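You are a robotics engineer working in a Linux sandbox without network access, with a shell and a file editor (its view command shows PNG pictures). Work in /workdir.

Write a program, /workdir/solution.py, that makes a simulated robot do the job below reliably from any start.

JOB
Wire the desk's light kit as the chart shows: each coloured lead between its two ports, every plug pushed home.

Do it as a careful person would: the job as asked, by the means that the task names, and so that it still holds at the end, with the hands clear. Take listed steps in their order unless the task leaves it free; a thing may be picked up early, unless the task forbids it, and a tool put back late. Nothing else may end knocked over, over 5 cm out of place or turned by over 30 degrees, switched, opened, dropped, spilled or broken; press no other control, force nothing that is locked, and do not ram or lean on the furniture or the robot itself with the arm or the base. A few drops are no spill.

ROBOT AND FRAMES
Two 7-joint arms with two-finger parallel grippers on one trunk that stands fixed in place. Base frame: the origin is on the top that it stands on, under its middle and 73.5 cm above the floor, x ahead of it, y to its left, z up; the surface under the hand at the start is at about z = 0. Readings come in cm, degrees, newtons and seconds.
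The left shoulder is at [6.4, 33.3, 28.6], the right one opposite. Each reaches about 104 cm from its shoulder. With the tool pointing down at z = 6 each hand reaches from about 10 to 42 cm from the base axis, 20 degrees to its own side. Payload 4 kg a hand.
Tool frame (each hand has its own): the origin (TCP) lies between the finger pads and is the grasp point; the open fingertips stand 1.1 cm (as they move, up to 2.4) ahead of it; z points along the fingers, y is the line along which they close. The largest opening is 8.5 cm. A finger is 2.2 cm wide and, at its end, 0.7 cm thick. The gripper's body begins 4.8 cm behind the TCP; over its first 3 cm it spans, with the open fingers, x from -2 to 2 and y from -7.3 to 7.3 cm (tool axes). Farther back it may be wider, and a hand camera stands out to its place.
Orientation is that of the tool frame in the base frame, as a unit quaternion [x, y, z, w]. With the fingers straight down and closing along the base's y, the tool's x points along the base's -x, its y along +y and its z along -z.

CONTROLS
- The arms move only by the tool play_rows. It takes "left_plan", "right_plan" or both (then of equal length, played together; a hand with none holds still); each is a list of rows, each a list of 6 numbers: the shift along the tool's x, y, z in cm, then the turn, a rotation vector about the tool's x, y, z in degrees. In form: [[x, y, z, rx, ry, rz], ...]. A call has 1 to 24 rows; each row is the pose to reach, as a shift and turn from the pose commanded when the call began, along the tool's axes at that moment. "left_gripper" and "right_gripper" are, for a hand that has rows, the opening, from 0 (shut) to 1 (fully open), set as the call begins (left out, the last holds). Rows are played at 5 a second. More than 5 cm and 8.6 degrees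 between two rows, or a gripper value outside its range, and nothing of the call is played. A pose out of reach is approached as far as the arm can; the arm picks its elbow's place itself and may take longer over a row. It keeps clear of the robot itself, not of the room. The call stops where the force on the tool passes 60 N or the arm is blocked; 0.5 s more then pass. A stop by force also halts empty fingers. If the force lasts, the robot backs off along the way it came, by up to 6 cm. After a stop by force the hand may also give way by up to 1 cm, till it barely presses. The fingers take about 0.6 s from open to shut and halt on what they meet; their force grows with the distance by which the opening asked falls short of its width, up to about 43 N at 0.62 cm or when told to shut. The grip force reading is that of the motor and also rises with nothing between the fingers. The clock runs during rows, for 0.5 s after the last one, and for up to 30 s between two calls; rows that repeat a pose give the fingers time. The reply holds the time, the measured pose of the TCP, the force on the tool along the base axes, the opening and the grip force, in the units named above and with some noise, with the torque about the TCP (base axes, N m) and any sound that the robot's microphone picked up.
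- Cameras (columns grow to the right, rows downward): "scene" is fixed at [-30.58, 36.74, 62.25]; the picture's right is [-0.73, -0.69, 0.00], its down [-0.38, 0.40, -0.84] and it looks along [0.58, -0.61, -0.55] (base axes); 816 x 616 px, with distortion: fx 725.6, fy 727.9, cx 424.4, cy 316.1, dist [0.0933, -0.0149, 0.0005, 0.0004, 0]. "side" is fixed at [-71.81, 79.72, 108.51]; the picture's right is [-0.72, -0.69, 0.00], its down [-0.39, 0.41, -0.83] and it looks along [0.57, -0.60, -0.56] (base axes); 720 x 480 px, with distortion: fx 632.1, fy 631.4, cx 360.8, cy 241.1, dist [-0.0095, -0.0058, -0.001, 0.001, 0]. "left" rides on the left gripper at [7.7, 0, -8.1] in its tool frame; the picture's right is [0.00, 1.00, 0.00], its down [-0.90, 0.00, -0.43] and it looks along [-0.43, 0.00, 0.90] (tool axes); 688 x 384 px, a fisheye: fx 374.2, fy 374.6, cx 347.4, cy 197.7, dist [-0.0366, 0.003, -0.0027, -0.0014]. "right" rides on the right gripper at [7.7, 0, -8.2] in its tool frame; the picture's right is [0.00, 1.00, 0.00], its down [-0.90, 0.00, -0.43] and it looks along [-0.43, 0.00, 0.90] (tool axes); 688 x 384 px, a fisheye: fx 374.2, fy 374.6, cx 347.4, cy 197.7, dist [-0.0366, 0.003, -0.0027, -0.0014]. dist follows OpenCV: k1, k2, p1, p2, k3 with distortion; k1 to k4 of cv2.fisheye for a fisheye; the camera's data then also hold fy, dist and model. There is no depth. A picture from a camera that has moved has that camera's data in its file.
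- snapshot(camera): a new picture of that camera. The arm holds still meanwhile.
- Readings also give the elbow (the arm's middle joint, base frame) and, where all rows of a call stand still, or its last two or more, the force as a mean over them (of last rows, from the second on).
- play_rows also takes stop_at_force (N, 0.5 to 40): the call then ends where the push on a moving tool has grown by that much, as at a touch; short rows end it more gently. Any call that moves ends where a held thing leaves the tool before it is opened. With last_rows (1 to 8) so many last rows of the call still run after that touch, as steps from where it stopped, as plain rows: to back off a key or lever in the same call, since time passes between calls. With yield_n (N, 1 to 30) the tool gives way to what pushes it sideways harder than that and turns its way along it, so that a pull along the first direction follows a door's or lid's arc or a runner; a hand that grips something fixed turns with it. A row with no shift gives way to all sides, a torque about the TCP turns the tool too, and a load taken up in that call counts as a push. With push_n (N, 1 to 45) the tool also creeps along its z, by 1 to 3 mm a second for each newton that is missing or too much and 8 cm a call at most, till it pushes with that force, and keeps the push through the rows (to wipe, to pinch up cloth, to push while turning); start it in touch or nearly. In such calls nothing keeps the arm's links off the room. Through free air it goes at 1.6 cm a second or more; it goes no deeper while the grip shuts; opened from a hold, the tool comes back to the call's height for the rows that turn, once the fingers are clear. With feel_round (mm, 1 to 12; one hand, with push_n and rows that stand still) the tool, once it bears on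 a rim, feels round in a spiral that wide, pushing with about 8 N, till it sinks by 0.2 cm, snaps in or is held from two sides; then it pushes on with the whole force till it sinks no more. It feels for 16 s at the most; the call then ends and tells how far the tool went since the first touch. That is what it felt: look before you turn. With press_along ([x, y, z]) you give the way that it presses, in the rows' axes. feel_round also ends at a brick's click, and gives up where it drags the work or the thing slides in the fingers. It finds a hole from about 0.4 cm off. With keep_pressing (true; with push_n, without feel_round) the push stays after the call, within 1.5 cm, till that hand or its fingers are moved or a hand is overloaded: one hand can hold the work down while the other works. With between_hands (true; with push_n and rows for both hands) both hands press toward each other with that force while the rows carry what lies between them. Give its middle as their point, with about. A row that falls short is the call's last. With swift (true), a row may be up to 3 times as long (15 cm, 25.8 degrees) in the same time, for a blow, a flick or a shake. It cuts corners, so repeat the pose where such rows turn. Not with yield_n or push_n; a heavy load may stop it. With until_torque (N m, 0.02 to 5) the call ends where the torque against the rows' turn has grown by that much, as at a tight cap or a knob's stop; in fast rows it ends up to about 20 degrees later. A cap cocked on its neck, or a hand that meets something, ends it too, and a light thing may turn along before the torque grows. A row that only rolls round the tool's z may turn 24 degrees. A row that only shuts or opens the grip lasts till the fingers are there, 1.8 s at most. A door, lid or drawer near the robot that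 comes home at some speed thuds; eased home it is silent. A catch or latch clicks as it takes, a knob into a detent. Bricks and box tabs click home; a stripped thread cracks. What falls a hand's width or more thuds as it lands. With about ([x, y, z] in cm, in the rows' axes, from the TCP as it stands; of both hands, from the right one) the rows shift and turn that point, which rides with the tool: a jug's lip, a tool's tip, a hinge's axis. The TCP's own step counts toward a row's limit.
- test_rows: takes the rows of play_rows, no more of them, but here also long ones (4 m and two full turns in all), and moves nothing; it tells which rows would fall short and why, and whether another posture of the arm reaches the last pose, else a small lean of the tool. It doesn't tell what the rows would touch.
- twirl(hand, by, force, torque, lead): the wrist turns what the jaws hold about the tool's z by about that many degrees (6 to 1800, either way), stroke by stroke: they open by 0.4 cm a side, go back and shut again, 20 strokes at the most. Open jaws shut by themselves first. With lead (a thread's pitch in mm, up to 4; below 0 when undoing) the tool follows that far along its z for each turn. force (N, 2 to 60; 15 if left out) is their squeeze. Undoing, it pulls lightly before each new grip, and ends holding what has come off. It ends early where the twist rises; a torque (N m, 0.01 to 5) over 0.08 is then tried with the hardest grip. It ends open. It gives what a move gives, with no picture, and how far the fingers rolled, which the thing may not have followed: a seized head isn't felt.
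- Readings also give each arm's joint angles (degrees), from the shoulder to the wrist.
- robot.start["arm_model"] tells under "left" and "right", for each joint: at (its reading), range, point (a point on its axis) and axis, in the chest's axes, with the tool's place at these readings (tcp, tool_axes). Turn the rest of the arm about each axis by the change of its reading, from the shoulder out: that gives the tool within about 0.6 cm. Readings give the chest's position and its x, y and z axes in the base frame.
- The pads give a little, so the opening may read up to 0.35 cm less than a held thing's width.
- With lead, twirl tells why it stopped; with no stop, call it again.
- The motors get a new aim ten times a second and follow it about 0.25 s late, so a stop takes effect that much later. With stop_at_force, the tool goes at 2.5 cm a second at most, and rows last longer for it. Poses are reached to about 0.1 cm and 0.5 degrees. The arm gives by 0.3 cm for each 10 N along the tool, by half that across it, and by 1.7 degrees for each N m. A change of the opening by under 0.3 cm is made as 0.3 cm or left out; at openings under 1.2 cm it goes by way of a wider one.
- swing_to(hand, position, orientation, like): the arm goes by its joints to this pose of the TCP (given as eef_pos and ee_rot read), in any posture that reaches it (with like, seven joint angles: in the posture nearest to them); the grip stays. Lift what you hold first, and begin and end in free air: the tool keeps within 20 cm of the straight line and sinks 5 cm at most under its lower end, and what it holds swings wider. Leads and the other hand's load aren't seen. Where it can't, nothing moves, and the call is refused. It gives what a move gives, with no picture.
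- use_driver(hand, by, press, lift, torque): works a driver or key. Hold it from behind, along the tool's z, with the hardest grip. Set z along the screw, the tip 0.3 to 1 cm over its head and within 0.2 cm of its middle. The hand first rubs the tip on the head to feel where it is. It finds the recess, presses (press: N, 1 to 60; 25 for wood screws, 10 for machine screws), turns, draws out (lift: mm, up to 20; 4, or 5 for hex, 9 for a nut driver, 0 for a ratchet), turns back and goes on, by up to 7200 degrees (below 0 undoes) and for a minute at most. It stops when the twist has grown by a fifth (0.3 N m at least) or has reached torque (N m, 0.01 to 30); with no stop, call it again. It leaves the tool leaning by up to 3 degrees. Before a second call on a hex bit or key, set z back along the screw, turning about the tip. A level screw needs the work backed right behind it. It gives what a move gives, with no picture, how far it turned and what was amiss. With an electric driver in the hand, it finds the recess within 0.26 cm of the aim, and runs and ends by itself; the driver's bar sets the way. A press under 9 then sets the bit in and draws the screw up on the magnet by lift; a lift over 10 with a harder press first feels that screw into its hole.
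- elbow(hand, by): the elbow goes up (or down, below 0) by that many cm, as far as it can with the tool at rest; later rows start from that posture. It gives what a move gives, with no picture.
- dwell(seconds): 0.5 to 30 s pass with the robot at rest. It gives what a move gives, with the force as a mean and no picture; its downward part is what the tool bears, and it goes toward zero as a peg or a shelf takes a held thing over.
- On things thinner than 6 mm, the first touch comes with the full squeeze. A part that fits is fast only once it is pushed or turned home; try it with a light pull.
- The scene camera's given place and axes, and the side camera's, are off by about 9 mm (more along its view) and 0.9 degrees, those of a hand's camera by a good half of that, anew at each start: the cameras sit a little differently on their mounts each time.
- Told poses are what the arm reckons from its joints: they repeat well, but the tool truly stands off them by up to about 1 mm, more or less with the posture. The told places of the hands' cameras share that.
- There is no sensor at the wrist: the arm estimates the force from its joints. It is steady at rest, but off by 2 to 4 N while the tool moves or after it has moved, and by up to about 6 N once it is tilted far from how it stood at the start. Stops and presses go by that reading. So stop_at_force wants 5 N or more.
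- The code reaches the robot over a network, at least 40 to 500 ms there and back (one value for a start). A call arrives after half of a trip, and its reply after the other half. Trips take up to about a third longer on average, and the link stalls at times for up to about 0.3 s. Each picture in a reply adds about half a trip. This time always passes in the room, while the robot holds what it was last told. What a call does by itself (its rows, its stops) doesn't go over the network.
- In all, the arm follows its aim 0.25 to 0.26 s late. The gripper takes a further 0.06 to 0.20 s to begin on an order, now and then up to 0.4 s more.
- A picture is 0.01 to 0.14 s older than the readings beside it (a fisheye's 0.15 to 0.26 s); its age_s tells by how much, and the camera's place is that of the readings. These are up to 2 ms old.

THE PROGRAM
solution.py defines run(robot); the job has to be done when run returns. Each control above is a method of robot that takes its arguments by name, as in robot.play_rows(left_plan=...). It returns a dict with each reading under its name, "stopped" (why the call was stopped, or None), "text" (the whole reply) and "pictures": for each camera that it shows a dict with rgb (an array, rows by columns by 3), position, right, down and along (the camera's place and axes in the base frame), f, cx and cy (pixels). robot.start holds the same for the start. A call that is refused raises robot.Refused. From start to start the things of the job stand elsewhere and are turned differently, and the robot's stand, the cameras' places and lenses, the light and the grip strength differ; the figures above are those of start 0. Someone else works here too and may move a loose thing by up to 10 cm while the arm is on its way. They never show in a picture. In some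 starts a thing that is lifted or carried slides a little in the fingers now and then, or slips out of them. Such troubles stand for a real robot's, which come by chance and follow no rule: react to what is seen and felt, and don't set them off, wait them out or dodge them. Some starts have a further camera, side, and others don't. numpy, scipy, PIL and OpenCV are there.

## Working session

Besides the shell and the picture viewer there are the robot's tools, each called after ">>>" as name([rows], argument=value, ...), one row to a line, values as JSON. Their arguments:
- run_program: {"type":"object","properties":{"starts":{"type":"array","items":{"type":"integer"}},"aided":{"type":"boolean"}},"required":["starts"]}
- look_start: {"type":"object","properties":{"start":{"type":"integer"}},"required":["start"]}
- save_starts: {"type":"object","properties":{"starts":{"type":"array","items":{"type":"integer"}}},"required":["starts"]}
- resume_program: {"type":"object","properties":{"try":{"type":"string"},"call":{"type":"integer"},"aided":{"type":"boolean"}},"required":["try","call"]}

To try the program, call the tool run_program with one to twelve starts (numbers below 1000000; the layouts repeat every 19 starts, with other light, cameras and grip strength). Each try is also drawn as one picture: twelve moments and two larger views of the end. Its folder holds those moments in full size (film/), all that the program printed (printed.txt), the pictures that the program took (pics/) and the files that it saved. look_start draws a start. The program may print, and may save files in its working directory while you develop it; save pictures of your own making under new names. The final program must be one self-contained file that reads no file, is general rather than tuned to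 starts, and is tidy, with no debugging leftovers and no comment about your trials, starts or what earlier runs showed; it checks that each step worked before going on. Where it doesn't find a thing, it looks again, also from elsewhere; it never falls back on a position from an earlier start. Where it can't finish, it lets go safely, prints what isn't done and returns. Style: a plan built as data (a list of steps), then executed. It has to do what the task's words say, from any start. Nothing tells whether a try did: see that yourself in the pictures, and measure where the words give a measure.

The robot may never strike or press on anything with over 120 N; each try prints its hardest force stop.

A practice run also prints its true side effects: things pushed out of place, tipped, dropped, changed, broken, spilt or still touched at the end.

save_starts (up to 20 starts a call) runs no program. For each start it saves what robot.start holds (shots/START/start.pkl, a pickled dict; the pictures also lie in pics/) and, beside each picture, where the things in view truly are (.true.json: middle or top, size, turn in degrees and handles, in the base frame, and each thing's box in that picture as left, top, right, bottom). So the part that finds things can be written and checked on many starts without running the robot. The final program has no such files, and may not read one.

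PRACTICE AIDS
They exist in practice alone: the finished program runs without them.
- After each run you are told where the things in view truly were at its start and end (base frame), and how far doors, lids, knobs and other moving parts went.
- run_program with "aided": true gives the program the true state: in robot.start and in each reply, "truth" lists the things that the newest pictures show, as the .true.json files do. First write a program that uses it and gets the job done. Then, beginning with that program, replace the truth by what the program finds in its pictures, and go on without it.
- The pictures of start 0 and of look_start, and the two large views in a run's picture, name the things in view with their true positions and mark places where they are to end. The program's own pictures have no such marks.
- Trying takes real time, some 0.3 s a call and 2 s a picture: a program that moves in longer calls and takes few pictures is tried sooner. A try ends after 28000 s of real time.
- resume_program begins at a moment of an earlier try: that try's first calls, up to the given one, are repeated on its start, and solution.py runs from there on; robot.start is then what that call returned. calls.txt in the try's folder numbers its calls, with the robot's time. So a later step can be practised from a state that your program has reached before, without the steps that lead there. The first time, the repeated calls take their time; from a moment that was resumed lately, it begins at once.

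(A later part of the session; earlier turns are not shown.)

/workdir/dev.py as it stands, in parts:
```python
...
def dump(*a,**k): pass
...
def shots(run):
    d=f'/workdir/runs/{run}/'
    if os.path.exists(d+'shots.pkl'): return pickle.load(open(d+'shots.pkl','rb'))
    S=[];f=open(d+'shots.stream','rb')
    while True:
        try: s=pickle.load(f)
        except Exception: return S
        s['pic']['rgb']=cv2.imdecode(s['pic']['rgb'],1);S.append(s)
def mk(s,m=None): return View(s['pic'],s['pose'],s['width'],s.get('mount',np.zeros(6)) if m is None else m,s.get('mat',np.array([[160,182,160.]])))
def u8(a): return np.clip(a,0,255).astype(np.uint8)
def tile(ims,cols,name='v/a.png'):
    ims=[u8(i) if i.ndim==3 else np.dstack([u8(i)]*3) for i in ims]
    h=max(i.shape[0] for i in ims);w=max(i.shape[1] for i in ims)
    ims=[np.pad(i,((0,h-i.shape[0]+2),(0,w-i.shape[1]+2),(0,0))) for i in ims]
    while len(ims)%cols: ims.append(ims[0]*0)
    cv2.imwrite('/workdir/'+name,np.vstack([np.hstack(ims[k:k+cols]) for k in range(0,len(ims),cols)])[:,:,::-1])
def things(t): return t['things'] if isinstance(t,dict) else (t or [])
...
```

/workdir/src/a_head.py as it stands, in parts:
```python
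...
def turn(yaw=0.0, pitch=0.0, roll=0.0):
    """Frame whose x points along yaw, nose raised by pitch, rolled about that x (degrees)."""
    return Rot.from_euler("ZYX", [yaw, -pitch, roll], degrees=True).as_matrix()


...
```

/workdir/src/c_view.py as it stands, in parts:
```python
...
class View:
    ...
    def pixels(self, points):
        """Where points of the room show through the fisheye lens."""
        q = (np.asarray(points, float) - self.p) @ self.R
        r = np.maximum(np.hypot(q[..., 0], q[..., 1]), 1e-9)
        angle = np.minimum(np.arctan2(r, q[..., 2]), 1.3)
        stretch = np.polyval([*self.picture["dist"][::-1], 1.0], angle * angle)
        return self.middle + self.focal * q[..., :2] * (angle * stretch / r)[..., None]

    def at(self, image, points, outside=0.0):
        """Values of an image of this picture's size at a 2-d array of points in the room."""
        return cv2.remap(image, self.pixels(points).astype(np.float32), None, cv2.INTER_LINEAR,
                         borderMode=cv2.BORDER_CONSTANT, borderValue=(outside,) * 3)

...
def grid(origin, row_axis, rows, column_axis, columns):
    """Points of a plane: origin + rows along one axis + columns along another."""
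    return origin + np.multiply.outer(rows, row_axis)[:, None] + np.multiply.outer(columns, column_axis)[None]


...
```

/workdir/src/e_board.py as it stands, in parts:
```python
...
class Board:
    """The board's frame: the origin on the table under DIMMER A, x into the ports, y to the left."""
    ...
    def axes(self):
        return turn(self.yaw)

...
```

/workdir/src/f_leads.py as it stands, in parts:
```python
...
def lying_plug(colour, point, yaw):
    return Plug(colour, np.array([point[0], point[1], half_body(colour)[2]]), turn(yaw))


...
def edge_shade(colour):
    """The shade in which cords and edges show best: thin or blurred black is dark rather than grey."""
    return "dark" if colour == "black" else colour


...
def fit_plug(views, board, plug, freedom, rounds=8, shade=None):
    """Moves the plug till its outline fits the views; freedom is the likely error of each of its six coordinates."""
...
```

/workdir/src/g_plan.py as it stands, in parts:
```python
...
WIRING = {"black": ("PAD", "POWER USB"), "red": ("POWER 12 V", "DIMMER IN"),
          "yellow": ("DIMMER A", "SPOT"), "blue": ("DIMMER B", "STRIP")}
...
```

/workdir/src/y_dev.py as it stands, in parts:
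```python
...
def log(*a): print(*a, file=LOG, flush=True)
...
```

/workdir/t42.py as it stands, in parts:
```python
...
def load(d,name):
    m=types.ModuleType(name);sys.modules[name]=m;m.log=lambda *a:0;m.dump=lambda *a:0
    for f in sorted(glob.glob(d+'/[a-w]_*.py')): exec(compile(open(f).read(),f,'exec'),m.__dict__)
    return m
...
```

```bash
cd /workdir && cat > t59.py <<'EOF'
import re,glob,numpy as np
for d in sorted(glob.glob('runs/0[12]*')):
    if d<'runs/014': continue
    try: txt=open(d+'/log.txt').read()
    except: continue
    for c in txt.split('CARRY ')[1:]:
        m=re.search(r'tilt (\S+) \[(.*?)\] (\S+)',c)
        if not m or abs(float(m[1]))<4 or ' None ' in c[:14]: continue
        h=re.search(r'held \[(.*?)\] \[(.*?)\] (\S+)',c)
        ev=re.findall(r'(touch|felt|pushed) (\S+) \[(.*?)\] ?(\w*)',c)
        shot=re.search(r'SHOT (\d+) take_aim',c)
        print(d[5:],shot[1],' '.join(c.split()[:3]),'REV' if 'REV' in c[:200] else 'FWD','tilt',m[1],'dz',m[2].split()[2],'q',m[3],'| held',h and h[1].split()[::2],'|',' '.join(f"{e[0][0]}{e[1]}(z{e[2].split()[2]}){'' if e[3]!='False' else 'X'}" for e in ev))
EOF
python t59.py
```

```text
014_start116 30 black PAD left REV tilt -6.9 dz 0.2 q 0.94 | held ['-0.05', '-0.03'] | t0.43(z-0.09) p-0.11(z-0.04)
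014_start116 38 red DIMMER IN REV tilt -5.6 dz 0.1 q 0.98 | held ['-0.08', '-0.02'] | t0.47(z0.04) p0.02(z0.03)
014_start116 42 red POWER 12 REV tilt -4.0 dz -0.02 q 0.97 | held ['-0.1', '-0.04'] | t0.45(z0.) p-0.03(z-0.02)
014_start117 31 black PAD left FWD tilt -8.0 dz 0.23 q 0.95 | held ['-0.16', '-0.02'] | t0.27(z-0.11) p-0.19(z-0.05)
014_start117 45 blue DIMMER B FWD tilt 4.4 dz -0.08 q 0.97 | held ['-0.04', '-0.01'] | t0.38(z0.03) p-0.13(z0.01)
014_start117 52 yellow DIMMER A FWD tilt 4.0 dz -0.17 q 0.97 | held ['0.02', '0.01'] | t0.43(z0.05) p-0.09(z0.05)
014_start119 72 yellow DIMMER A REV tilt 4.6 dz 0.36 q 0.71 | held ['-0.08', '0.01'] | t0.42(z-0.01) p-0.11(z0.02)
014_start121 52 black PAD right REV tilt -8.7 dz 0.44 q 0.85 | held ['0.06', '-0.08'] | t0.46(z-0.11) p0.23(z-0.08)X p-0.22(z-0.02)
014_start122 15 blue DIMMER B REV tilt -4.7 dz -0.3 q 0.96 | held ['0.', '-0.06'] | t0.45(z-0.03) p-0.04(z-0.02)
014_start125 46 black PAD left REV tilt -5.1 dz 0.4 q 0.89 | held ['0.06', '0.1'] | t0.37(z0.09) p-0.15(z0.08)
014_start129 18 black PAD left REV tilt -8.6 dz 0.08 q 0.95 | held ['-0.08', '-0.06'] | t0.86(z-0.11) f-0.11(z0.04)
014_start129 22 black POWER USB REV tilt 4.7 dz 0.1 q 0.96 | held ['-0.04', '-0.03'] | t0.43(z0.01) p-0.0(z0.03)
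014_start132 34 yellow SPOT left REV tilt -5.1 dz 0.07 q 0.93 | held ['-0.11', '-0.05'] | t0.56(z-0.01) p-0.02(z-0.01)
015_start123 18 black PAD left REV tilt -5.5 dz 0.11 q 0.97 | held ['-0.04', '-0.02'] | t0.45(z-0.02) p-0.07(z0.)
015_start124 31 yellow SPOT left FWD tilt 5.1 dz -0.02 q 0.96 | held ['0.2', '0.06'] | t0.33(z0.1) p0.15(z0.09)X p-0.26(z0.08)
015_start127 27 black PAD right REV tilt -6.9 dz 0.34 q 0.88 | held ['-0.01', '-0.02'] | t0.46(z-0.06) p-0.13(z-0.06)
015_start128 30 black PAD left REV tilt -6.6 dz 0.14 q 0.93 | held ['-0.19', '-0.12'] | t0.47(z-0.1) p-0.02(z-0.07)
015_start128 34 black POWER USB REV tilt 5.3 dz -0.06 q 0.96 | held ['-0.12', '-0.05'] | t0.48(z0.01) p0.0(z-0.01)
015_start128 38 red DIMMER IN REV tilt -4.0 dz 0.09 q 0.96 | held ['-0.11', '-0.03'] | t0.46(z-0.) p-0.03(z-0.)
015_start130 42 black PAD right REV tilt -4.5 dz 0.28 q 0.96 | held ['-0.08', '0.04'] | t0.37(z0.02) p-0.1(z0.05)
015_start131 27 yellow SPOT left REV tilt -5.4 dz 0.05 q 0.97 | held ['-0.03', '-0.1'] | t0.47(z-0.12) p-0.03(z-0.09)
015_start131 38 black PAD right REV tilt -6.6 dz 0.21 q 0.92 | held ['-0.01', '0.01'] | t0.33(z-0.03) p-0.15(z0.02)
015_start141 41 black POWER USB REV tilt 10.1 dz 0.02 q 0.96 | held ['-0.03', '0.07'] | t0.66(z-0.02) p0.62(z0.01)X p0.6(z0.01)X t0.38(z0.12) p-0.24(z0.18)
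015_start151 41 black POWER USB REV tilt 5.2 dz 0.03 q 0.95 | held ['-0.07', '-0.02'] | t0.42(z0.02) p-0.03(z0.03)
015_start167 22 black POWER USB REV tilt 6.2 dz -0.07 q 0.93 | held ['-0.09', '-0.11'] | t0.51(z-0.02) p0.05(z-0.02)
016_start133 40 yellow SPOT left REV tilt -5.2 dz 0.14 q 0.97 | held ['-0.03', '-0.04'] | t0.38(z-0.01) p-0.09(z0.)
016_start133 52 red POWER 12 FWD tilt -11.4 dz 0.16 q 0.98 | held ['-0.02', '-0.01'] | t0.19(z0.05) p-0.26(z0.04)
016_start136 34 black PAD right REV tilt -5.7 dz 0.23 q 0.92 | held ['-0.17', '-0.05'] | t0.45(z-0.02) p-0.0(z0.01)
016_start145 45 black PAD left REV tilt -4.2 dz 0.34 q 0.92 | held ['-0.16', '-0.04'] | t0.47(z-0.07) p-0.04(z-0.06)
016_start147 38 black POWER USB REV tilt 4.0 dz -0.11 q 0.95 | held ['-0.03', '-0.13'] | t0.43(z-0.08) p-0.03(z-0.09)
016_start186 18 black PAD left REV tilt -6.2 dz 0.35 q 0.94 | held ['-0.12', '-0.'] | t0.43(z0.02) p-0.09(z0.02)
016_start243 18 black PAD left REV tilt -9.6 dz 0.2 q 0.94 | held ['-0.23', '-0.19'] | t0.92(z0.03) f-0.18(z-0.01)
016_start262 18 black PAD left REV tilt -7.7 dz 0.17 q 0.95 | held ['-0.08', '-0.03'] | t0.41(z-0.09) p-0.08(z-0.04)
016_start262 22 black POWER USB REV tilt 5.9 dz 0.08 q 0.97 | held ['-0.03', '-0.08'] | t0.42(z0.01) p-0.03(z0.)
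017_start137 22 black POWER USB FWD tilt -5.3 dz 0.17 q 0.93 | held ['0.13', '0.04'] | t0.27(z0.02) p-0.29(z0.05)
017_start138 18 black PAD left REV tilt -4.2 dz 0.17 q 0.94 | held ['-0.12', '-0.02'] | t0.46(z0.01) p-0.03(z0.)
017_start140 34 black PAD left REV tilt -9.8 dz 0.11 q 0.92 | held ['-0.16', '-0.22'] | t0.97(z-0.12) f-0.2(z-0.01)
017_start143 31 yellow SPOT left REV tilt -5.3 dz 0.19 q 0.94 | held ['-0.06', '-0.04'] | t0.49(z0.01) p-0.12(z0.04)
017_start146 27 black PAD right REV tilt -5.0 dz -0.01 q 0.88 | held ['-0.', '-0.01'] | t0.56(z-0.02) p-0.02(z-0.)
017_start152 49 black PAD right REV tilt -4.7 dz 0.12 q 0.86 | held ['-0.07', '-0.06'] | t0.41(z-0.05) p-0.09(z-0.04)
017_start155 46 black PAD right REV tilt -13.1 dz 0.35 q 0.92 | held ['-0.02', '-0.09'] | t0.45(z-0.13) p0.25(z-0.13)X p0.2(z-0.08)X p-0.37(z-0.01)
018_start0 30 black PAD right REV tilt -8.9 dz 0.37 q 0.9 | held ['-0.06', '-0.1'] | t0.74(z-0.24) p0.33(z-0.18)X p-0.07(z-0.16)
018_start1 23 red POWER 12 REV tilt -6.9 dz 0.34 q 0.98 | held ['-0.05', '0.01'] | t0.46(z0.1) p-0.0(z0.12)
018_start1 63 blue DIMMER B REV tilt -15.2 dz 0.51 q 0.98 | held ['-0.25', '-0.03'] | t0.5(z-0.13) p0.01(z-0.08)
018_start11 43 black POWER USB REV tilt 6.4 dz 0.15 q 0.96 | held ['-0.07', '0.'] | t0.36(z0.13) p-0.1(z0.1)
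018_start11 47 black PAD left REV tilt -4.9 dz 0.18 q 0.85 | held ['0.01', '0.05'] | t0.38(z0.05) p-0.13(z0.08)
018_start15 18 black PAD left REV tilt -6.3 dz 0.28 q 0.93 | held ['0.26', '-0.13'] | t0.37(z0.04) p-0.1(z0.05)
018_start15 22 black POWER USB REV tilt 4.0 dz -0.01 q 0.97 | held None | 
018_start15 25 black POWER USB REV tilt 4.7 dz -0. q 0.96 | held ['-0.07', '-0.1'] | t0.86(z-0.11) f-0.16(z0.05)
018_start16 30 black PAD right REV tilt -8.0 dz 0.29 q 0.92 | held ['0.41', '-0.02'] | t-0.88(z-0.08)
018_start16 45 blue STRIP left REV tilt -5.1 dz 0.17 q 0.94 | held ['0.1', '0.02'] | t0.8(z0.07) f0.25(z0.55) p0.46(z0.34)X p0.37(z0.35)X p-0.59(z0.24)
018_start16 53 yellow SPOT left REV tilt -4.5 dz 0.21 q 0.96 | held ['-0.09', '-0.06'] | t0.57(z-0.01) p-0.01(z0.01)
018_start17 38 black PAD left REV tilt -4.9 dz 0.17 q 0.93 | held ['-0.08', '-0.07'] | t0.43(z-0.06) p-0.12(z-0.02)
018_start18 37 yellow SPOT left REV tilt -5.5 dz 0.07 q 0.98 | held None | 
018_start18 67 black POWER USB REV tilt -5.6 dz 0.17 q 0.88 | held None | 
018_start18 73 black POWER USB REV tilt 4.8 dz 0.18 q 0.88 | held None | 
018_start18 79 black POWER USB REV tilt -12.2 dz 0.07 q 0.75 | held ['-0.11', '-0.07'] | t0.4(z-0.08) p-0.02(z-0.06)
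018_start18 106 black PAD left REV tilt -11.8 dz 0.09 q 0.84 | held ['-0.38', '-0.17'] | t0.93(z-0.16) f-0.15(z0.09)
018_start7 34 black PAD left REV tilt -9.0 dz 0.23 q 0.94 | held ['0.4', '-0.13'] | t0.53(z0.03) p-0.05(z0.04)
018_start8 30 blue DIMMER B REV tilt -4.5 dz -0.11 q 0.97 | held ['-0.05', '-0.06'] | t0.74(z-0.01) p0.03(z-0.03)
018_start8 52 yellow SPOT left REV tilt -11.4 dz 0.42 q 0.95 | held ['0.28', '-0.18'] | t-0.9(z-0.04)
018_start8 56 yellow SPOT left REV tilt -8.0 dz 0.4 q 0.94 | held ['0.03', '-0.06'] | t0.89(z0.05) f0.79(z0.42) p0.8(z0.39)X p0.72(z0.39)X p0.74(z0.42)X t0.98(z0.05) f0.29(z0.23) p0.02(z0.07)
018_start8 61 red DIMMER IN FWD tilt 4.1 dz -0.08 q 0.98 | held ['0.1', '0.03'] | t0.26(z0.06) p-0.25(z0.08)
019_start274 30 blue DIMMER B REV tilt -5.2 dz 0.25 q 0.98 | held ['-0.1', '-0.05'] | t0.48(z-0.01) p0.01(z-0.04)
019_start277 39 yellow SPOT left REV tilt -6.3 dz 0.05 q 0.97 | held None | 
019_start277 42 yellow SPOT left REV tilt -5.1 dz -0.01 q 0.96 | held ['0.01', '-0.04'] | t0.51(z0.04) p-0.09(z0.02)
019_start278 15 blue STRIP right REV tilt -4.6 dz 0.02 q 0.96 | held ['-0.01', '-0.05'] | t0.45(z-0.03) p-0.06(z-0.)
019_start280 15 blue STRIP left REV tilt -5.0 dz 0.07 q 0.97 | held ['-0.06', '-0.07'] | t0.37(z-0.06) p-0.11(z-0.06)
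019_start282 30 black PAD right REV tilt -12.1 dz 0.22 q 0.93 | held ['0.07', '-0.1'] | t0.71(z-0.24) p0.3(z-0.16)X p-0.37(z-0.09)
019_start282 34 blue DIMMER B REV tilt -4.2 dz 0.05 q 0.98 | held ['-0.01', '-0.1'] | t0.49(z-0.09) p-0.05(z-0.04)
019_start283 52 red POWER 12 REV tilt -5.8 dz 0.14 q 0.96 | held ['-0.04', '-0.09'] | t0.5(z-0.08) p0.01(z-0.04)
019_start284 33 yellow SPOT left REV tilt -8.3 dz 0.31 q 0.96 | held ['-0.04', '-0.07'] | t0.5(z-0.03) p-0.04(z-0.05)
019_start284 40 black POWER USB REV tilt 4.8 dz 0.02 q 0.95 | held ['-0.11', '0.01'] | t0.44(z0.01) p-0.03(z-0.01)
019_start285 18 blue DIMMER B REV tilt -7.0 dz 0.26 q 0.99 | held ['0.03', '-0.03'] | t0.49(z0.01) p0.01(z-0.)
020_start1 52 black PAD left REV tilt -13.6 dz 0.33 q 0.93 | held ['-0.18', '-0.13'] | t0.89(z-0.22) f-0.09(z-0.08)
020_start1 70 black POWER USB REV tilt 5.3 dz 0.15 q 0.91 | held ['-0.04', '-0.01'] | t0.3(z-0.) p-0.18(z0.02)
020_start10 58 black POWER USB REV tilt 5.4 dz 0.17 q 0.93 | held ['-0.02', '-0.02'] | t0.43(z0.03) p-0.05(z0.04)
020_start11 33 black PAD left REV tilt -4.3 dz 0.18 q 0.91 | held ['-0.1', '-0.03'] | t0.49(z-0.03) p-0.01(z-0.)
020_start12 64 yellow SPOT left REV tilt -9.2 dz 0.17 q 0.97 | held None | 
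020_start12 78 yellow SPOT left REV tilt -7.0 dz -0.04 q 0.97 | held ['-0.05', '-0.06'] | t0.39(z-0.08) p-0.06(z-0.07)
020_start13 24 blue STRIP left REV tilt -4.9 dz 0.07 q 0.98 | held ['-0.09', '-0.06'] | t0.5(z0.) p0.01(z0.)
020_start14 27 black POWER USB REV tilt 4.4 dz 0.14 q 0.94 | held ['-0.13', '-0.06'] | t0.5(z-0.06) p0.01(z-0.08)
020_start17 51 red POWER 12 REV tilt -5.9 dz 0.27 q 0.94 | held ['0.06', '-0.13'] | t0.37(z-0.11) p-0.11(z-0.04)
020_start18 32 yellow SPOT left REV tilt -5.0 dz 0.14 q 0.94 | held ['-0.05', '-0.05'] | t0.42(z-0.07) p-0.13(z0.02)
020_start18 36 black PAD left REV tilt -4.7 dz 0.2 q 0.93 | held ['-0.09', '-0.05'] | t0.32(z0.) p-0.15(z-0.02)
020_start2 28 black POWER USB REV tilt 5.1 dz 0.02 q 0.97 | held ['-0.09', '-0.05'] | t-0.73(z-0.01)
020_start2 32 black POWER USB REV tilt 6.0 dz 0.17 q 0.92 | held ['0.06', '-0.04'] | t0.46(z0.06) p-0.1(z0.05)
020_start3 69 yellow SPOT left REV tilt -11.1 dz 0.29 q 0.97 | held ['-0.01', '-0.04'] | t0.6(z0.) p0.14(z-0.02)
020_start6 70 red POWER 12 REV tilt -4.5 dz 0.19 q 0.97 | held ['-0.02', '-0.06'] | t0.46(z-0.03) p-0.01(z-0.03)
020_start9 42 red DIMMER IN REV tilt -10.0 dz 0.29 q 0.96 | held ['0.03', '-0.02'] | t0.52(z0.01) p0.04(z-0.)
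021_start345 46 black PAD right REV tilt -16.9 dz 0.17 q 0.94 | held ['-0.06', '-0.2'] | t0.84(z-0.03) f0.26(z-0.05) p0.51(z-0.42)X p0.19(z-0.4)X p-0.42(z-0.37)X
021_start346 19 blue STRIP left REV tilt -4.2 dz 0.01 q 0.96 | held ['-0.06', '-0.05'] | t0.73(z-0.01) p-0.03(z-0.02)
021_start346 31 yellow SPOT left REV tilt -7.5 dz 0.15 q 0.97 | held ['-0.04', '-0.06'] | t0.4(z-0.07) p-0.07(z-0.06)
021_start348 37 black POWER USB REV tilt 4.3 dz 0.08 q 0.93 | held ['0.05', '-0.'] | t0.27(z-0.) p-0.23(z0.01)
021_start351 22 black POWER USB REV tilt 6.0 dz 0.07 q 0.95 | held ['-0.1', '-0.04'] | t0.46(z0.02) p0.0(z0.02)
021_start352 31 yellow SPOT left FWD tilt 7.3 dz 0.03 q 0.96 | held ['0.07', '0.03'] | t0.74(z0.11) p-0.22(z0.15)
021_start353 52 black PAD left REV tilt -5.3 dz 0.29 q 0.86 | held ['-0.06', '0.'] | t0.5(z-0.07) p-0.0(z-0.02)
021_start355 27 black PAD right REV tilt -7.6 dz 0.07 q 0.9 | held ['-0.11', '-0.1'] | t0.56(z-0.13) p-0.03(z-0.09)
021_start357 22 black POWER USB REV tilt 4.4 dz -0.04 q 0.95 | held ['-0.13', '-0.08'] | t0.48(z-0.06) p-0.04(z-0.02)
022_start11 40 yellow SPOT left REV tilt -5.0 dz 0.14 q 0.97 | held ['-0.12', '-0.06'] | t0.52(z-0.02) p-0.07(z-0.02)
022_start11 47 black POWER USB REV tilt 4.6 dz 0.11 q 0.95 | held ['-0.14', '-0.02'] | t0.0(z-0.) p-0.02(z0.02)
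022_start17 41 black PAD left REV tilt -5.0 dz 0.11 q 0.93 | held ['-0.01', '-0.02'] | t-0.02(z-0.02) p-0.11(z-0.)
023_start361 26 black PAD left REV tilt -5.5 dz 0.08 q 0.94 | held ['-0.01', '0.01'] | t0.44(z0.01) p-0.14(z0.03)
023_start363 46 yellow SPOT left FWD tilt 4.3 dz -0.02 q 0.98 | held ['0.01', '0.01'] | t0.64(z0.04) p-0.18(z0.08)
023_start369 22 black POWER USB REV tilt 4.6 dz 0.01 q 0.96 | held ['-0.09', '-0.04'] | t0.41(z0.) p-0.08(z0.03)
023_start372 37 black PAD left REV tilt -4.0 dz 0.15 q 0.93 | held ['-0.01', '0.04'] | t0.34(z0.02) p-0.19(z0.07)
023_start373 37 black POWER USB REV tilt 5.0 dz 0.16 q 0.93 | held ['-0.24', '-0.17'] | t0.99(z-0.04) f-0.14(z-0.03) p0.04(z-0.2)
023_start374 27 black PAD right REV tilt -8.8 dz 0.12 q 0.89 | held ['-0.09', '-0.09'] | t0.78(z-0.18) f-0.32(z0.12) p-0.07(z-0.12)
023_start375 34 black POWER USB REV tilt 4.5 dz -0.06 q 0.94 | held ['-0.2', '-0.13'] | t0.49(z-0.12) p0.03(z-0.09)
023_start376 22 black POWER USB REV tilt 4.5 dz 0.02 q 0.92 | held ['-0.08', '0.'] | t0.37(z-0.02) p-0.07(z-0.01)
023_start378 52 red POWER 12 REV tilt -4.0 dz 0.11 q 0.97 | held ['-0.08', '-0.05'] | t0.48(z0.03) p-0.0(z0.02)
023_start379 33 yellow SPOT left REV tilt -6.2 dz 0.38 q 0.97 | held None | 
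023_start379 36 yellow SPOT left REV tilt -8.0 dz 0.28 q 0.97 | held ['-0.11', '-0.'] | t0.68(z0.12) p0.33(z0.11)X p-0.09(z-0.09)
023_start379 43 black POWER USB REV tilt 4.3 dz -0.07 q 0.96 | held ['-0.1', '-0.05'] | t0.48(z-0.03) p-0.01(z-0.02)
024_start380 18 blue STRIP left REV tilt -9.3 dz 0.15 q 0.98 | held ['-0.02', '-0.03'] | t0.59(z-0.02) p0.03(z-0.01)
024_start380 47 black PAD right REV tilt -4.9 dz 0.12 q 0.9 | held ['-0.1', '-0.03'] | t0.42(z-0.04) p-0.03(z0.02)
024_start383 46 black PAD right REV tilt -16.4 dz 0.21 q 0.9 | held ['-0.03', '-0.16'] | t0.85(z-0.08) f0.37(z-0.12) p0.5(z-0.38)X p-0.16(z-0.36)X p-0.66(z-0.4)X
024_start384 22 black POWER USB FWD tilt -9.4 dz 0.36 q 0.89 | held ['-0.08', '-0.03'] | t0.29(z-0.1) p-0.2(z-0.07)
024_start385 34 blue STRIP left REV tilt -6.6 dz 0.1 q 0.93 | held ['-0.02', '-0.05'] | t0.6(z0.02) p-0.17(z0.06)
024_start391 47 black POWER USB REV tilt 4.0 dz 0.15 q 0.96 | held ['-0.13', '0.03'] | t0.48(z0.05) p-0.03(z0.03)
024_start393 31 blue STRIP left REV tilt -12.2 dz 0.15 q 0.95 | held ['0.', '-0.12'] | t0.58(z-0.19) p0.36(z-0.14)X p0.27(z-0.09)X p-0.7(z-0.15)
024_start395 18 black PAD left REV tilt -5.1 dz 0.13 q 0.93 | held ['-0.11', '-0.11'] | t0.39(z-0.06) p-0.08(z-0.07)
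024_start396 30 blue STRIP left REV tilt -4.5 dz 0.16 q 0.89 | held ['-0.01', '-0.05'] | t0.33(z-0.02) p-0.13(z-0.03)
024_start396 38 yellow SPOT left REV tilt -5.9 dz 0.03 q 0.96 | held ['-0.08', '-0.07'] | t0.35(z-0.04) p-0.14(z-0.)
024_start396 46 black POWER USB REV tilt 4.3 dz 0.21 q 0.94 | held ['-0.23', '-0.13'] | t0.93(z-0.01) f-0.19(z0.03) p-0.02(z-0.19)
024_start397 48 red POWER 12 REV tilt -9.6 dz 0.22 q 0.97 | held ['-0.06', '-0.04'] | t0.51(z-0.06) p-0.0(z-0.05)
```

```bash
cd /workdir && cat > t60.py <<'EOF'
from dev import *
ims=[]
for run,ks,p in (('024_start383',[44,45,46,47],[12.5,19.5,0.8]),('024_start393',[29,30,31,32],[26.2,-35,0.8])):
    S=shots(run)
    for k in ks:
        v=mk(S[k]);q=np.array(p) if S[k]['tag']!='line_up' else v.tool[0]+v.tool[1]@[0,0,2]
        r=np.linalg.norm(q-v.p);n=int(374*9/r)
        im=cv2.resize(cv2.getRectSubPix(u8(v.rgb),(n,n),tuple(v.pixels(q).astype(float))),(340,340),interpolation=cv2.INTER_CUBIC)
        cv2.putText(im,f"{run[-3:]} {k} {S[k]['tag']}",(2,15),0,0.5,(255,255,255),1,cv2.LINE_AA);ims.append(im)
tile(ims,4)
EOF
python t60.py
```

```text
(no output)
```

View /workdir/v/a.png

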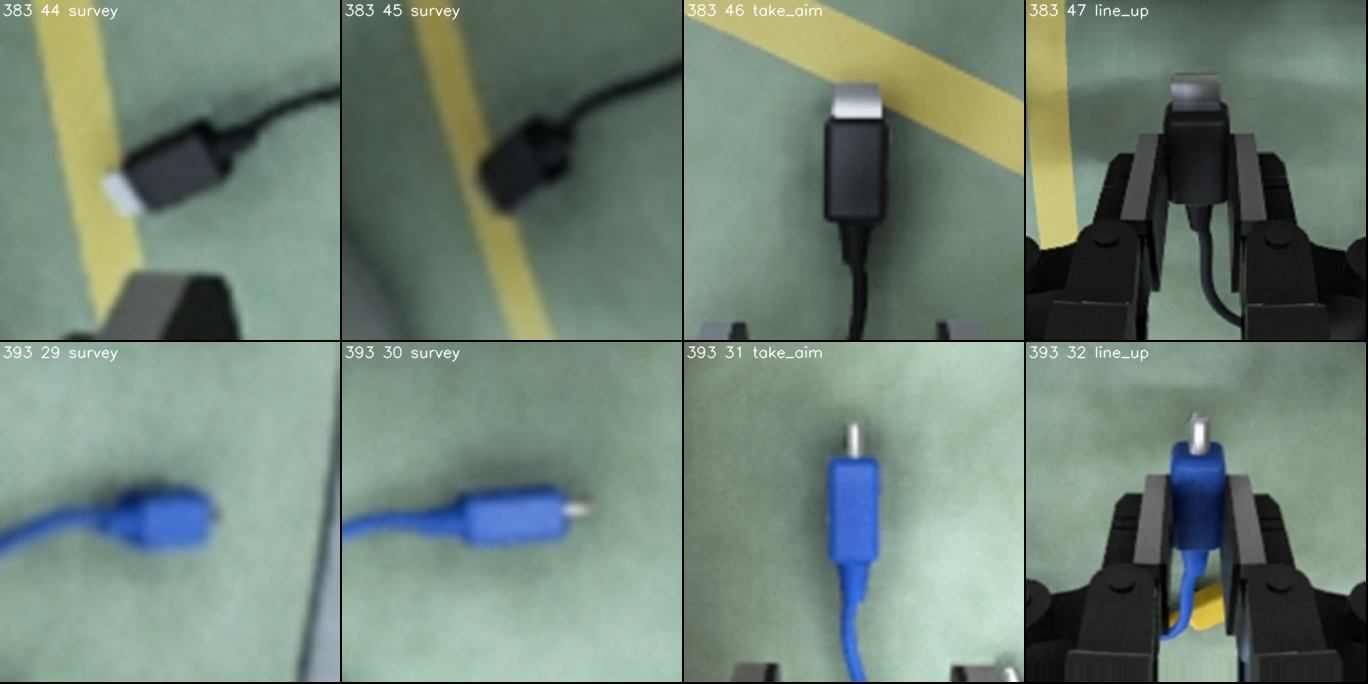

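```bash
cd /workdir && cat > t61.py <<'EOF'
import re,glob,numpy as np
n=0
for d in sorted(glob.glob('runs/0[12]*')):
    if d<'runs/014': continue
    try: txt=open(d+'/log.txt').read()
    except: continue
    for c in txt.split('CARRY ')[1:]:
        if ' None ' in c[:14] or 'push_home' not in c: continue
        n+=1
        port=re.match(r'\w+ (.*?) (left|right)',c)[1]
        seg=c[c.index('step push_home'):];seg=seg[:seg.find(' step ',20)]
        if 'snap' not in seg:
            ev=re.findall(r'(touch|felt|pushed) (\S+) \[(.*?)\] ?(\w*)',c)
            m=re.search(r'port '+port+r' (.*)',c)
            print(d[5:],' '.join(c.split()[:3]),'|',' '.join(f"{e[0][0]}{e[1]}" for e in ev),'| SETBACK' if 'SETBACK' in c else '','| then',m and m[1])
print(n)
EOF
python t61.py
cat > t62.py <<'EOF'
from dev import *
import re
for d in sorted(glob.glob('runs/0[12]*')):
    if d[5:8] not in ('018','020','022','011','012','013'): continue
    try: txt=open(d+'/log.txt').read()
    except: continue
    S=None
    for c in txt.split('CARRY ')[1:]:
        m=re.search(r'tilt (\S+) \[(.*?)\] (\S+)',c);h=re.search(r'SHOT (\d+) line_up',c)
        if not m or not h or abs(float(m[1]))<6.5 or ' None ' in c[:14]: continue
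        S=S or shots(d[5:]);k=int(h[1]);col=c.split()[0]
        out=[]
        for s in (S[k-1],S[k]):
            T=[t for t in things(s['truth']) if t['name']==col+' plug']
            if not T: out.append(None);continue
            p=s['pose'][0]+s['pose'][1][:,2]*(11 if s is S[k-1] else 2)
            t=min(T,key=lambda t:np.linalg.norm(np.array(t['centre'])-p));out.append((t['centre'],t['tilt'],t['yaw']))
        b=re.search(r'held \[(.*?)\] \[(.*?)\] (\S+) believed \[(.*?)\]',c)
        print(d[5:],k,col,'tilt',m[1],'lying',out[0],'held',out[1],'believed',b[4],'+',b[1],'FAULT' if 'FAULT' in c else '')
EOF
python t62.py; cat probe_tail.py | head -30; grep -n snapshot runs/024_start383/calls.txt | sed -n 44,50p
```

```text
018_start0 blue DIMMER B | t0.65 p0.36 p-0.78 p-0.8  | then 0.94 0.36 False
018_start1 red POWER 12 | t-0.69 | SETBACK | then 0.2 -0.82 False
018_start1 blue DIMMER B | t-0.75 | SETBACK | then 0.07 -2.22 False
018_start16 black PAD right | t-0.88 | SETBACK | then 0.01 -0.25 False
018_start16 yellow DIMMER A | t-0.66 | SETBACK | then 0.14 -0.22 False
018_start4 blue DIMMER B | t-0.66 | SETBACK | then -0.11 -0.81 False
018_start8 blue STRIP right | t-0.89 | SETBACK | then 0.08 -2.17 False
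018_start8 yellow SPOT left | t-0.9 | SETBACK | then 0.25 0.39 False
020_start10 black POWER USB | t-0.53 | SETBACK | then -0.02 -1.14 False
020_start13 yellow DIMMER A | t-0.68 | SETBACK | then 0.24 -0.47 False
020_start14 black PAD right | t-0.66 | SETBACK | then 0.19 0.11 False
020_start2 black POWER USB | t-0.73 | SETBACK | then 0.03 -2.15 False
020_start3 yellow SPOT left | t-0.75 | SETBACK | then 0.07 -2.22 False
020_start3 yellow SPOT left | t-0.59 | SETBACK | then 0.07 -2.21 False
021_start345 black PAD right | t0.84 f0.26 p0.51 p0.19 p-0.42  | then 0.04 -2.11 False
024_start383 black PAD right | t0.85 f0.37 p0.5 p-0.16 p-0.66  | then 0.01 1.34 False
1039
018_start0 31 black tilt -8.9 lying ([15.7, 15.0, 0.6], 90, 5.0) held ([27.4, 11.0, 6.1], 97, -90.0) believed 27.42 11.06  6.28 + -0.06  0.   -0.1  
018_start1 24 red tilt -6.9 lying ([29.4, 3.1, 0.9], 84, -86.0) held ([27.4, 1.2, 6.4], 86, -90.0) believed 27.41  1.22  6.32 + -0.05 -0.    0.01 FAULT
018_start1 64 blue tilt -15.2 lying ([24.7, -17.3, 1.1], 73, -31.0) held ([27.5, -15.5, 6.4], 87, -90.0) believed  27.67 -15.52   6.34 + -0.25  0.   -0.03 FAULT
018_start16 31 black tilt -8.0 lying ([13.4, 19.8, 0.6], 90, 19.0) held ([27.3, 16.0, 6.3], 94, -90.0) believed 27.02 15.99  6.43 +  0.41 -0.   -0.02 FAULT
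018_start18 80 black tilt -12.2 lying ([25.4, -15.9, 0.6], 90, -150.0) held ([27.3, -2.7, 6.3], 91, -91.0) believed 27.42 -2.74  6.31 + -0.11  0.   -0.07 
018_start18 107 black tilt -11.8 lying ([23.7, 9.6, 0.6], 90, -37.0) held ([27.4, 6.0, 6.2], 99, -90.0) believed 27.78  5.93  6.46 + -0.38 -0.   -0.17 FAULT
018_start7 35 black tilt -9.0 lying ([23.0, 14.3, 0.6], 90, -11.0) held ([27.3, 16.0, 6.2], 96, -90.0) believed 26.89 16.06  6.33 +  0.4   0.   -0.13 FAULT
018_start8 53 yellow tilt -11.4 lying ([27.4, -37.8, 1.0], 77, -129.0) held ([27.5, -37.2, 5.6], 85, -90.0) believed  27.32 -37.06   6.32 +  0.28  0.   -0.18 FAULT
018_start8 57 yellow tilt -8.0 lying ([28.9, -37.6, 1.0], 78, -118.0) held ([27.3, -37.0, 6.5], 82, -90.0) believed  27.21 -37.02   6.43 +  0.03  0.   -0.06 FAULT
020_start1 53 black tilt -13.6 lying ([23.2, 8.7, 0.8], 82, 168.0) held ([27.3, 16.0, 6.3], 94, 91.0) believed 27.34 16.04  6.29 + -0.18  0.   -0.13 
020_start12 79 yellow tilt -7.0 lying ([15.4, -43.5, 0.7], 90, 164.0) held ([27.3, -42.0, 6.2], 93, -90.0) believed  27.3  -41.95   6.27 + -0.05 -0.   -0.06 
020_start3 70 yellow tilt -11.1 lying ([27.0, -21.0, 1.0], 78, -90.0) held ([27.6, -21.9, 6.5], 87, -90.0) believed  27.43 -21.94   6.37 + -0.01 -0.   -0.04 
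020_start9 43 red tilt -10.0 lying ([10.7, -9.3, 1.0], 83, 144.0) held ([27.5, -6.5, 6.3], 88, -90.0) believed 27.4  -6.55  6.22 +  0.03 -0.   -0.02 

import pickle
def log(*a): pass
def dump(*a): pass
def run(robot):
    rng=np.random.default_rng(int(robot.start['pictures']['scene']['rgb'].sum()))
    job=Job(robot);out=[]
    for h in job.hands: h.board=Board(32.5,-11,0)
    for hand in job.hands:
        job.use(hand);other=job.hands[1-job.hands.index(hand)]
        n=0;hand.grip(2.8)
        for trial in range(400):
            if n>=(40 if hand is job.left else 10): break
            kind=0;c=[other.base,np.zeros(3),hand.base][kind]
            a=np.radians(rng.uniform(-85,85));d=np.array([np.cos(a),np.sin(a),0])
            R=tool_down(rng.uniform(-180,180),rng.choice([0,0,10,-10,20,-20]))
            z=rng.choice([5,9]) if hand is job.left else 9;far=c+d*(21 if kind<2 else 27)+UP*z;near=c+d*5+UP*z
            if far[0]>27 or far[1]>36 or far[1]<-42 or near[1]>36: continue
            (q,),(st,)=hand.chain.postures([[(far,R),(far-d*2,R)]],hand.obstacles,hand.joints)
            if st>=100 or not hand.travel(far,R,q): continue
            hand.move((near,R),step=1.0,settle=0,stop_at_force=15)
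            why=[l for l in hand.reply['text'].splitlines() if 'out of reach' in l]
            hand.aim=hand.pose;n+=1
            out.append((hand.side,kind,hand.joints,other.joints,hand.pose,why,hand.reply['stopped']))
            hand.move((hand.pose[0]+d*3,R),settle=0);hand.aim=hand.pose
            pickle.dump((dict(robot.start,pictures=None),out),open('probe.pkl','wb'))
217:217 463.2 s snapshot
229:229 480.7 s snapshot
231:231 484.1 s snapshot
238:238 502.4 s snapshot
244:244 519.6 s snapshot
259:259 548.0 s snapshot
261:261 550.6 s snapshot
```

```bash
cd /workdir && ls runs | cut -c1-3 | uniq -c | tr '\n' ' '; cat > t63.py <<'EOF'
from dev import *
import re
out=[]
for d in sorted(glob.glob('runs/0*')):
    try: txt=open(d+'/log.txt').read();S=shots(d[5:])
    except: continue
    if not any(s.get('truth') for s in S): continue
    for k,s in enumerate(S):
        if s['tag']!='take_aim' or not s.get('truth'): continue
        j=k-1;sv=[]
        while j>=0 and S[j]['tag']=='survey': sv.append(S[j]);j-=1
        i=txt.find(f'SHOT {k} take_aim')
        if i<0 or not sv: continue
        c=txt[txt.rfind('CARRY ',0,i):i+700];m=re.match(r'CARRY (\w+) (.*?) (left|right) \[(.*?)\] (\S+)',c)
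        a=re.search(r'aim \[(.*?)\] (\S+) (\S+)',c[c.index(f'SHOT {k} take_aim'):].split(' step')[0])
        if not m or not a or float(a[3])<0.65: continue
        col=m[1];cen=np.array(m[4].split(),float)+np.array(a[1].split(),float);yaw=float(m[5])+float(a[2])
        if cen[2]>2: continue
        T=[t for t in things(s['truth']) if t['name']==col+' plug']
        if not T: continue
        t=min(T,key=lambda t:np.linalg.norm(np.array(t['centre'])-cen))
        if np.linalg.norm((np.array(t['centre'])-cen)[:2])>0.6: continue
        keep=lambda s:dict(s,truth=None,mat=np.median(s['mat'].astype(float),0)[None] if 'mat' in s and len(s['mat']) else np.array([[160,182,160.]]))
        out.append(dict(run=d[5:],k=k,col=col,cen=cen,yaw=yaw,true=t['tilt']-90,tz=t['centre'][2],S=[keep(x) for x in sv[::-1]+[s]]))
print(len(out),Counter(o['col'] for o in out),Counter(o['run'][:3] for o in out))
for col in WIRING: print(col,sorted(Counter(o['true'] for o in out if o['col']==col).items()))
pickle.dump(out,open('tilts.pkl','wb'))
EOF
python t63.py; ls -la tilts.pkl; df -h . | tail -1
```

```text
      1 002       1 003       1 004       4 005      12 006       4 007       3 008      10 009      11 010       1 011       4 012       3 013      12 014      12 015      12 016      12 017      12 018      12 019      12 020      12 021       5 022      12 023      12 024 377 Counter({'yellow': 100, 'black': 100, 'blue': 90, 'red': 87}) Counter({'018': 123, '020': 116, '009': 82, '022': 45, '008': 11})
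black [(-12, 1), (-8, 1), (-2, 2), (0, 96)]
red [(-8, 1), (-7, 1), (-6, 1), (-2, 2), (-1, 1), (0, 81)]
yellow [(-13, 1), (-12, 2), (-4, 1), (-3, 1), (-1, 2), (0, 93)]
blue [(-17, 1), (0, 89)]
-rw-r--r-- 1 agent agent 934152839 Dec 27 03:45 tilts.pkl
/dev/vda        252G   12G   71G  14% /
```

```bash
cd /workdir && cat > t64.py <<'EOF'
from dev import *
D=pickle.load(open('tilts.pkl','rb'))
part=int(sys.argv[1]);res=[]
for n,o in enumerate(D):
    if n%2!=part: continue
    V=[mk(s) for s in o['S']];B=Board(*o['S'][-1]['board']);plug=lying_plug(o['col'],o['cen'],o['yaw']);r={}
    for name,vs,fr,sh in (('now',V,[0.4,0.4,0.5,0,15,8],None),('edge',V,[0.4,0.4,0.5,0,15,8],edge_shade(o['col']))):
        if name=='edge' and o['col']!='black': continue
        f=fit_plug(vs,B,plug,fr,14,shade=sh);r[name]=(np.degrees(np.arcsin(f.axes[2,0])),f.centre[2]-plug.centre[2],f.quality)
    res.append((n,o['run'],o['k'],o['col'],o['true'],o['tz'],r))
pickle.dump(res,open(f'tiltres_{part}.pkl','wb'))
EOF
(python t64.py 0 & python t64.py 1; wait); python - <<'EOF'
import pickle,numpy as np
R=sorted(sum([pickle.load(open(f'/workdir/tiltres_{p}.pkl','rb')) for p in (0,1)],[]))
for col in ('black','red','yellow','blue'):
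  for name in ('now','edge'):
    a=np.array([r[6][name] for r in R if r[3]==col and r[4]==0 and name in r[6]])
    if len(a): print(col,name,'flat: mean',a.mean(0).round(2),'sd',a.std(0).round(2),'pitch pct',np.percentile(a[:,0],[0,2,10,50,90,98,100]).round(1))
for r in R:
    if abs(r[4])>2 or abs(r[6]['now'][0])>6.5: print(r[:6],{k:np.round(v,2).tolist() for k,v in r[6].items()})
EOF
```

```text
black now flat: mean [-0.49  0.17  0.92] sd [3.64 0.13 0.04] pitch pct [-9.7 -8.9 -5.1 -0.5  4.2  6.2  6.8]
black edge flat: mean [15.36 -0.13  0.77] sd [15.74  0.17  0.06] pitch pct [-57.8 -28.8  -1.8  20.   29.4  32.6  34.2]
red now flat: mean [-0.93  0.04  0.98] sd [1.6  0.11 0.01] pitch pct [-5.6 -4.  -2.8 -0.9  0.9  2.3  4.1]
yellow now flat: mean [-0.74  0.02  0.97] sd [1.94 0.11 0.01] pitch pct [-8.4 -5.7 -3.1 -0.3  1.2  2.2  2.8]
blue now flat: mean [-1.36  0.01  0.97] sd [4.14 0.12 0.04] pitch pct [-37.2  -5.7  -2.9  -0.9   0.9   2.5   2.8]
(7, '008_start12', 10, 'blue', 0, 0.7) {'now': [-37.17, -0.25, 0.62]}
(40, '009_start2', 30, 'black', 0, 0.6) {'now': [-9.67, 0.31, 0.93], 'edge': [21.56, -0.07, 0.87]}
(96, '018_start0', 30, 'black', 0, 0.6) {'now': [-8.92, 0.37, 0.9], 'edge': [9.94, 0.25, 0.83]}
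(103, '018_start1', 23, 'red', -6, 0.9) {'now': [-5.51, 0.35, 0.98]}
(110, '018_start1', 63, 'blue', -17, 1.1) {'now': [-18.97, 0.49, 0.98]}
(115, '018_start11', 43, 'black', 0, 0.6) {'now': [6.76, 0.18, 0.96], 'edge': [-57.84, 0.2, 0.74]}
(124, '018_start12', 36, 'yellow', -4, 0.8) {'now': [-2.55, -0.09, 0.97]}
(147, '018_start16', 30, 'black', 0, 0.6) {'now': [-8.82, 0.4, 0.93], 'edge': [21.97, 0.04, 0.77]}
(174, '018_start18', 86, 'yellow', -3, 0.8) {'now': [-2.1, 0.11, 0.97]}
(176, '018_start18', 106, 'black', 0, 0.6) {'now': [-6.95, 0.07, 0.83], 'edge': [9.89, -0.19, 0.81]}
(184, '018_start4', 39, 'black', -12, 0.9) {'now': [-11.9, 0.38, 0.93], 'edge': [3.9, -0.24, 0.62]}
(201, '018_start7', 34, 'black', 0, 0.6) {'now': [-9.07, 0.23, 0.94], 'edge': [15.35, -0.03, 0.84]}
(213, '018_start8', 52, 'yellow', -13, 1.0) {'now': [-11.35, 0.42, 0.95]}
(214, '018_start8', 56, 'yellow', -12, 1.0) {'now': [-8.32, 0.39, 0.94]}
(221, '020_start1', 52, 'black', -8, 0.8) {'now': [-13.2, 0.32, 0.93], 'edge': [18.62, 0.05, 0.81]}
(254, '020_start12', 64, 'yellow', 0, 0.7) {'now': [-8.43, 0.15, 0.97]}
(290, '020_start18', 51, 'black', 0, 0.6) {'now': [-7.73, 0.09, 0.95], 'edge': [-4.24, -0.22, 0.71]}
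(296, '020_start2', 32, 'black', 0, 0.6) {'now': [6.72, 0.18, 0.92], 'edge': [-23.59, -0.41, 0.72]}
(312, '020_start3', 69, 'yellow', -12, 1.0) {'now': [-10.94, 0.31, 0.97]}
(326, '020_start9', 39, 'red', -8, 0.9) {'now': [-5.5, 0.3, 0.97]}
(327, '020_start9', 42, 'red', -7, 1.0) {'now': [-10.52, 0.29, 0.96]}
```

```bash
cd /workdir && cat > t65.py <<'EOF'
from dev import *
D=pickle.load(open('tilts.pkl','rb'))
R=sorted(sum([pickle.load(open(f'/workdir/tiltres_{p}.pkl','rb')) for p in (0,1)],[]))
ims=[]
for r in R:
    if abs(r[4])>2 or (abs(r[6]['now'][0])>6.5 and r[6]['now'][2]>.8):
        o=D[r[0]];v=min((mk(s) for s in o['S'][:-1]),key=lambda v:np.linalg.norm(v.p-o['cen']))
        ax=turn(o['yaw']);pts=grid(o['cen'],-ax[:,1],np.linspace(-6,6,180),ax[:,0],np.linspace(-11,5,240))
        im=u8(v.at(v.rgb,pts))
        cv2.putText(im,f"{r[0]} true {r[4]} est {r[6]['now'][0]:.0f}",(2,13),0,0.5,(255,255,255),1,cv2.LINE_AA);ims.append((r[4]==0,r[0],im))
tile([x[2] for x in sorted(ims,key=lambda x:x[:2])],5)
EOF
python t65.py
```

```text
(no output)
```

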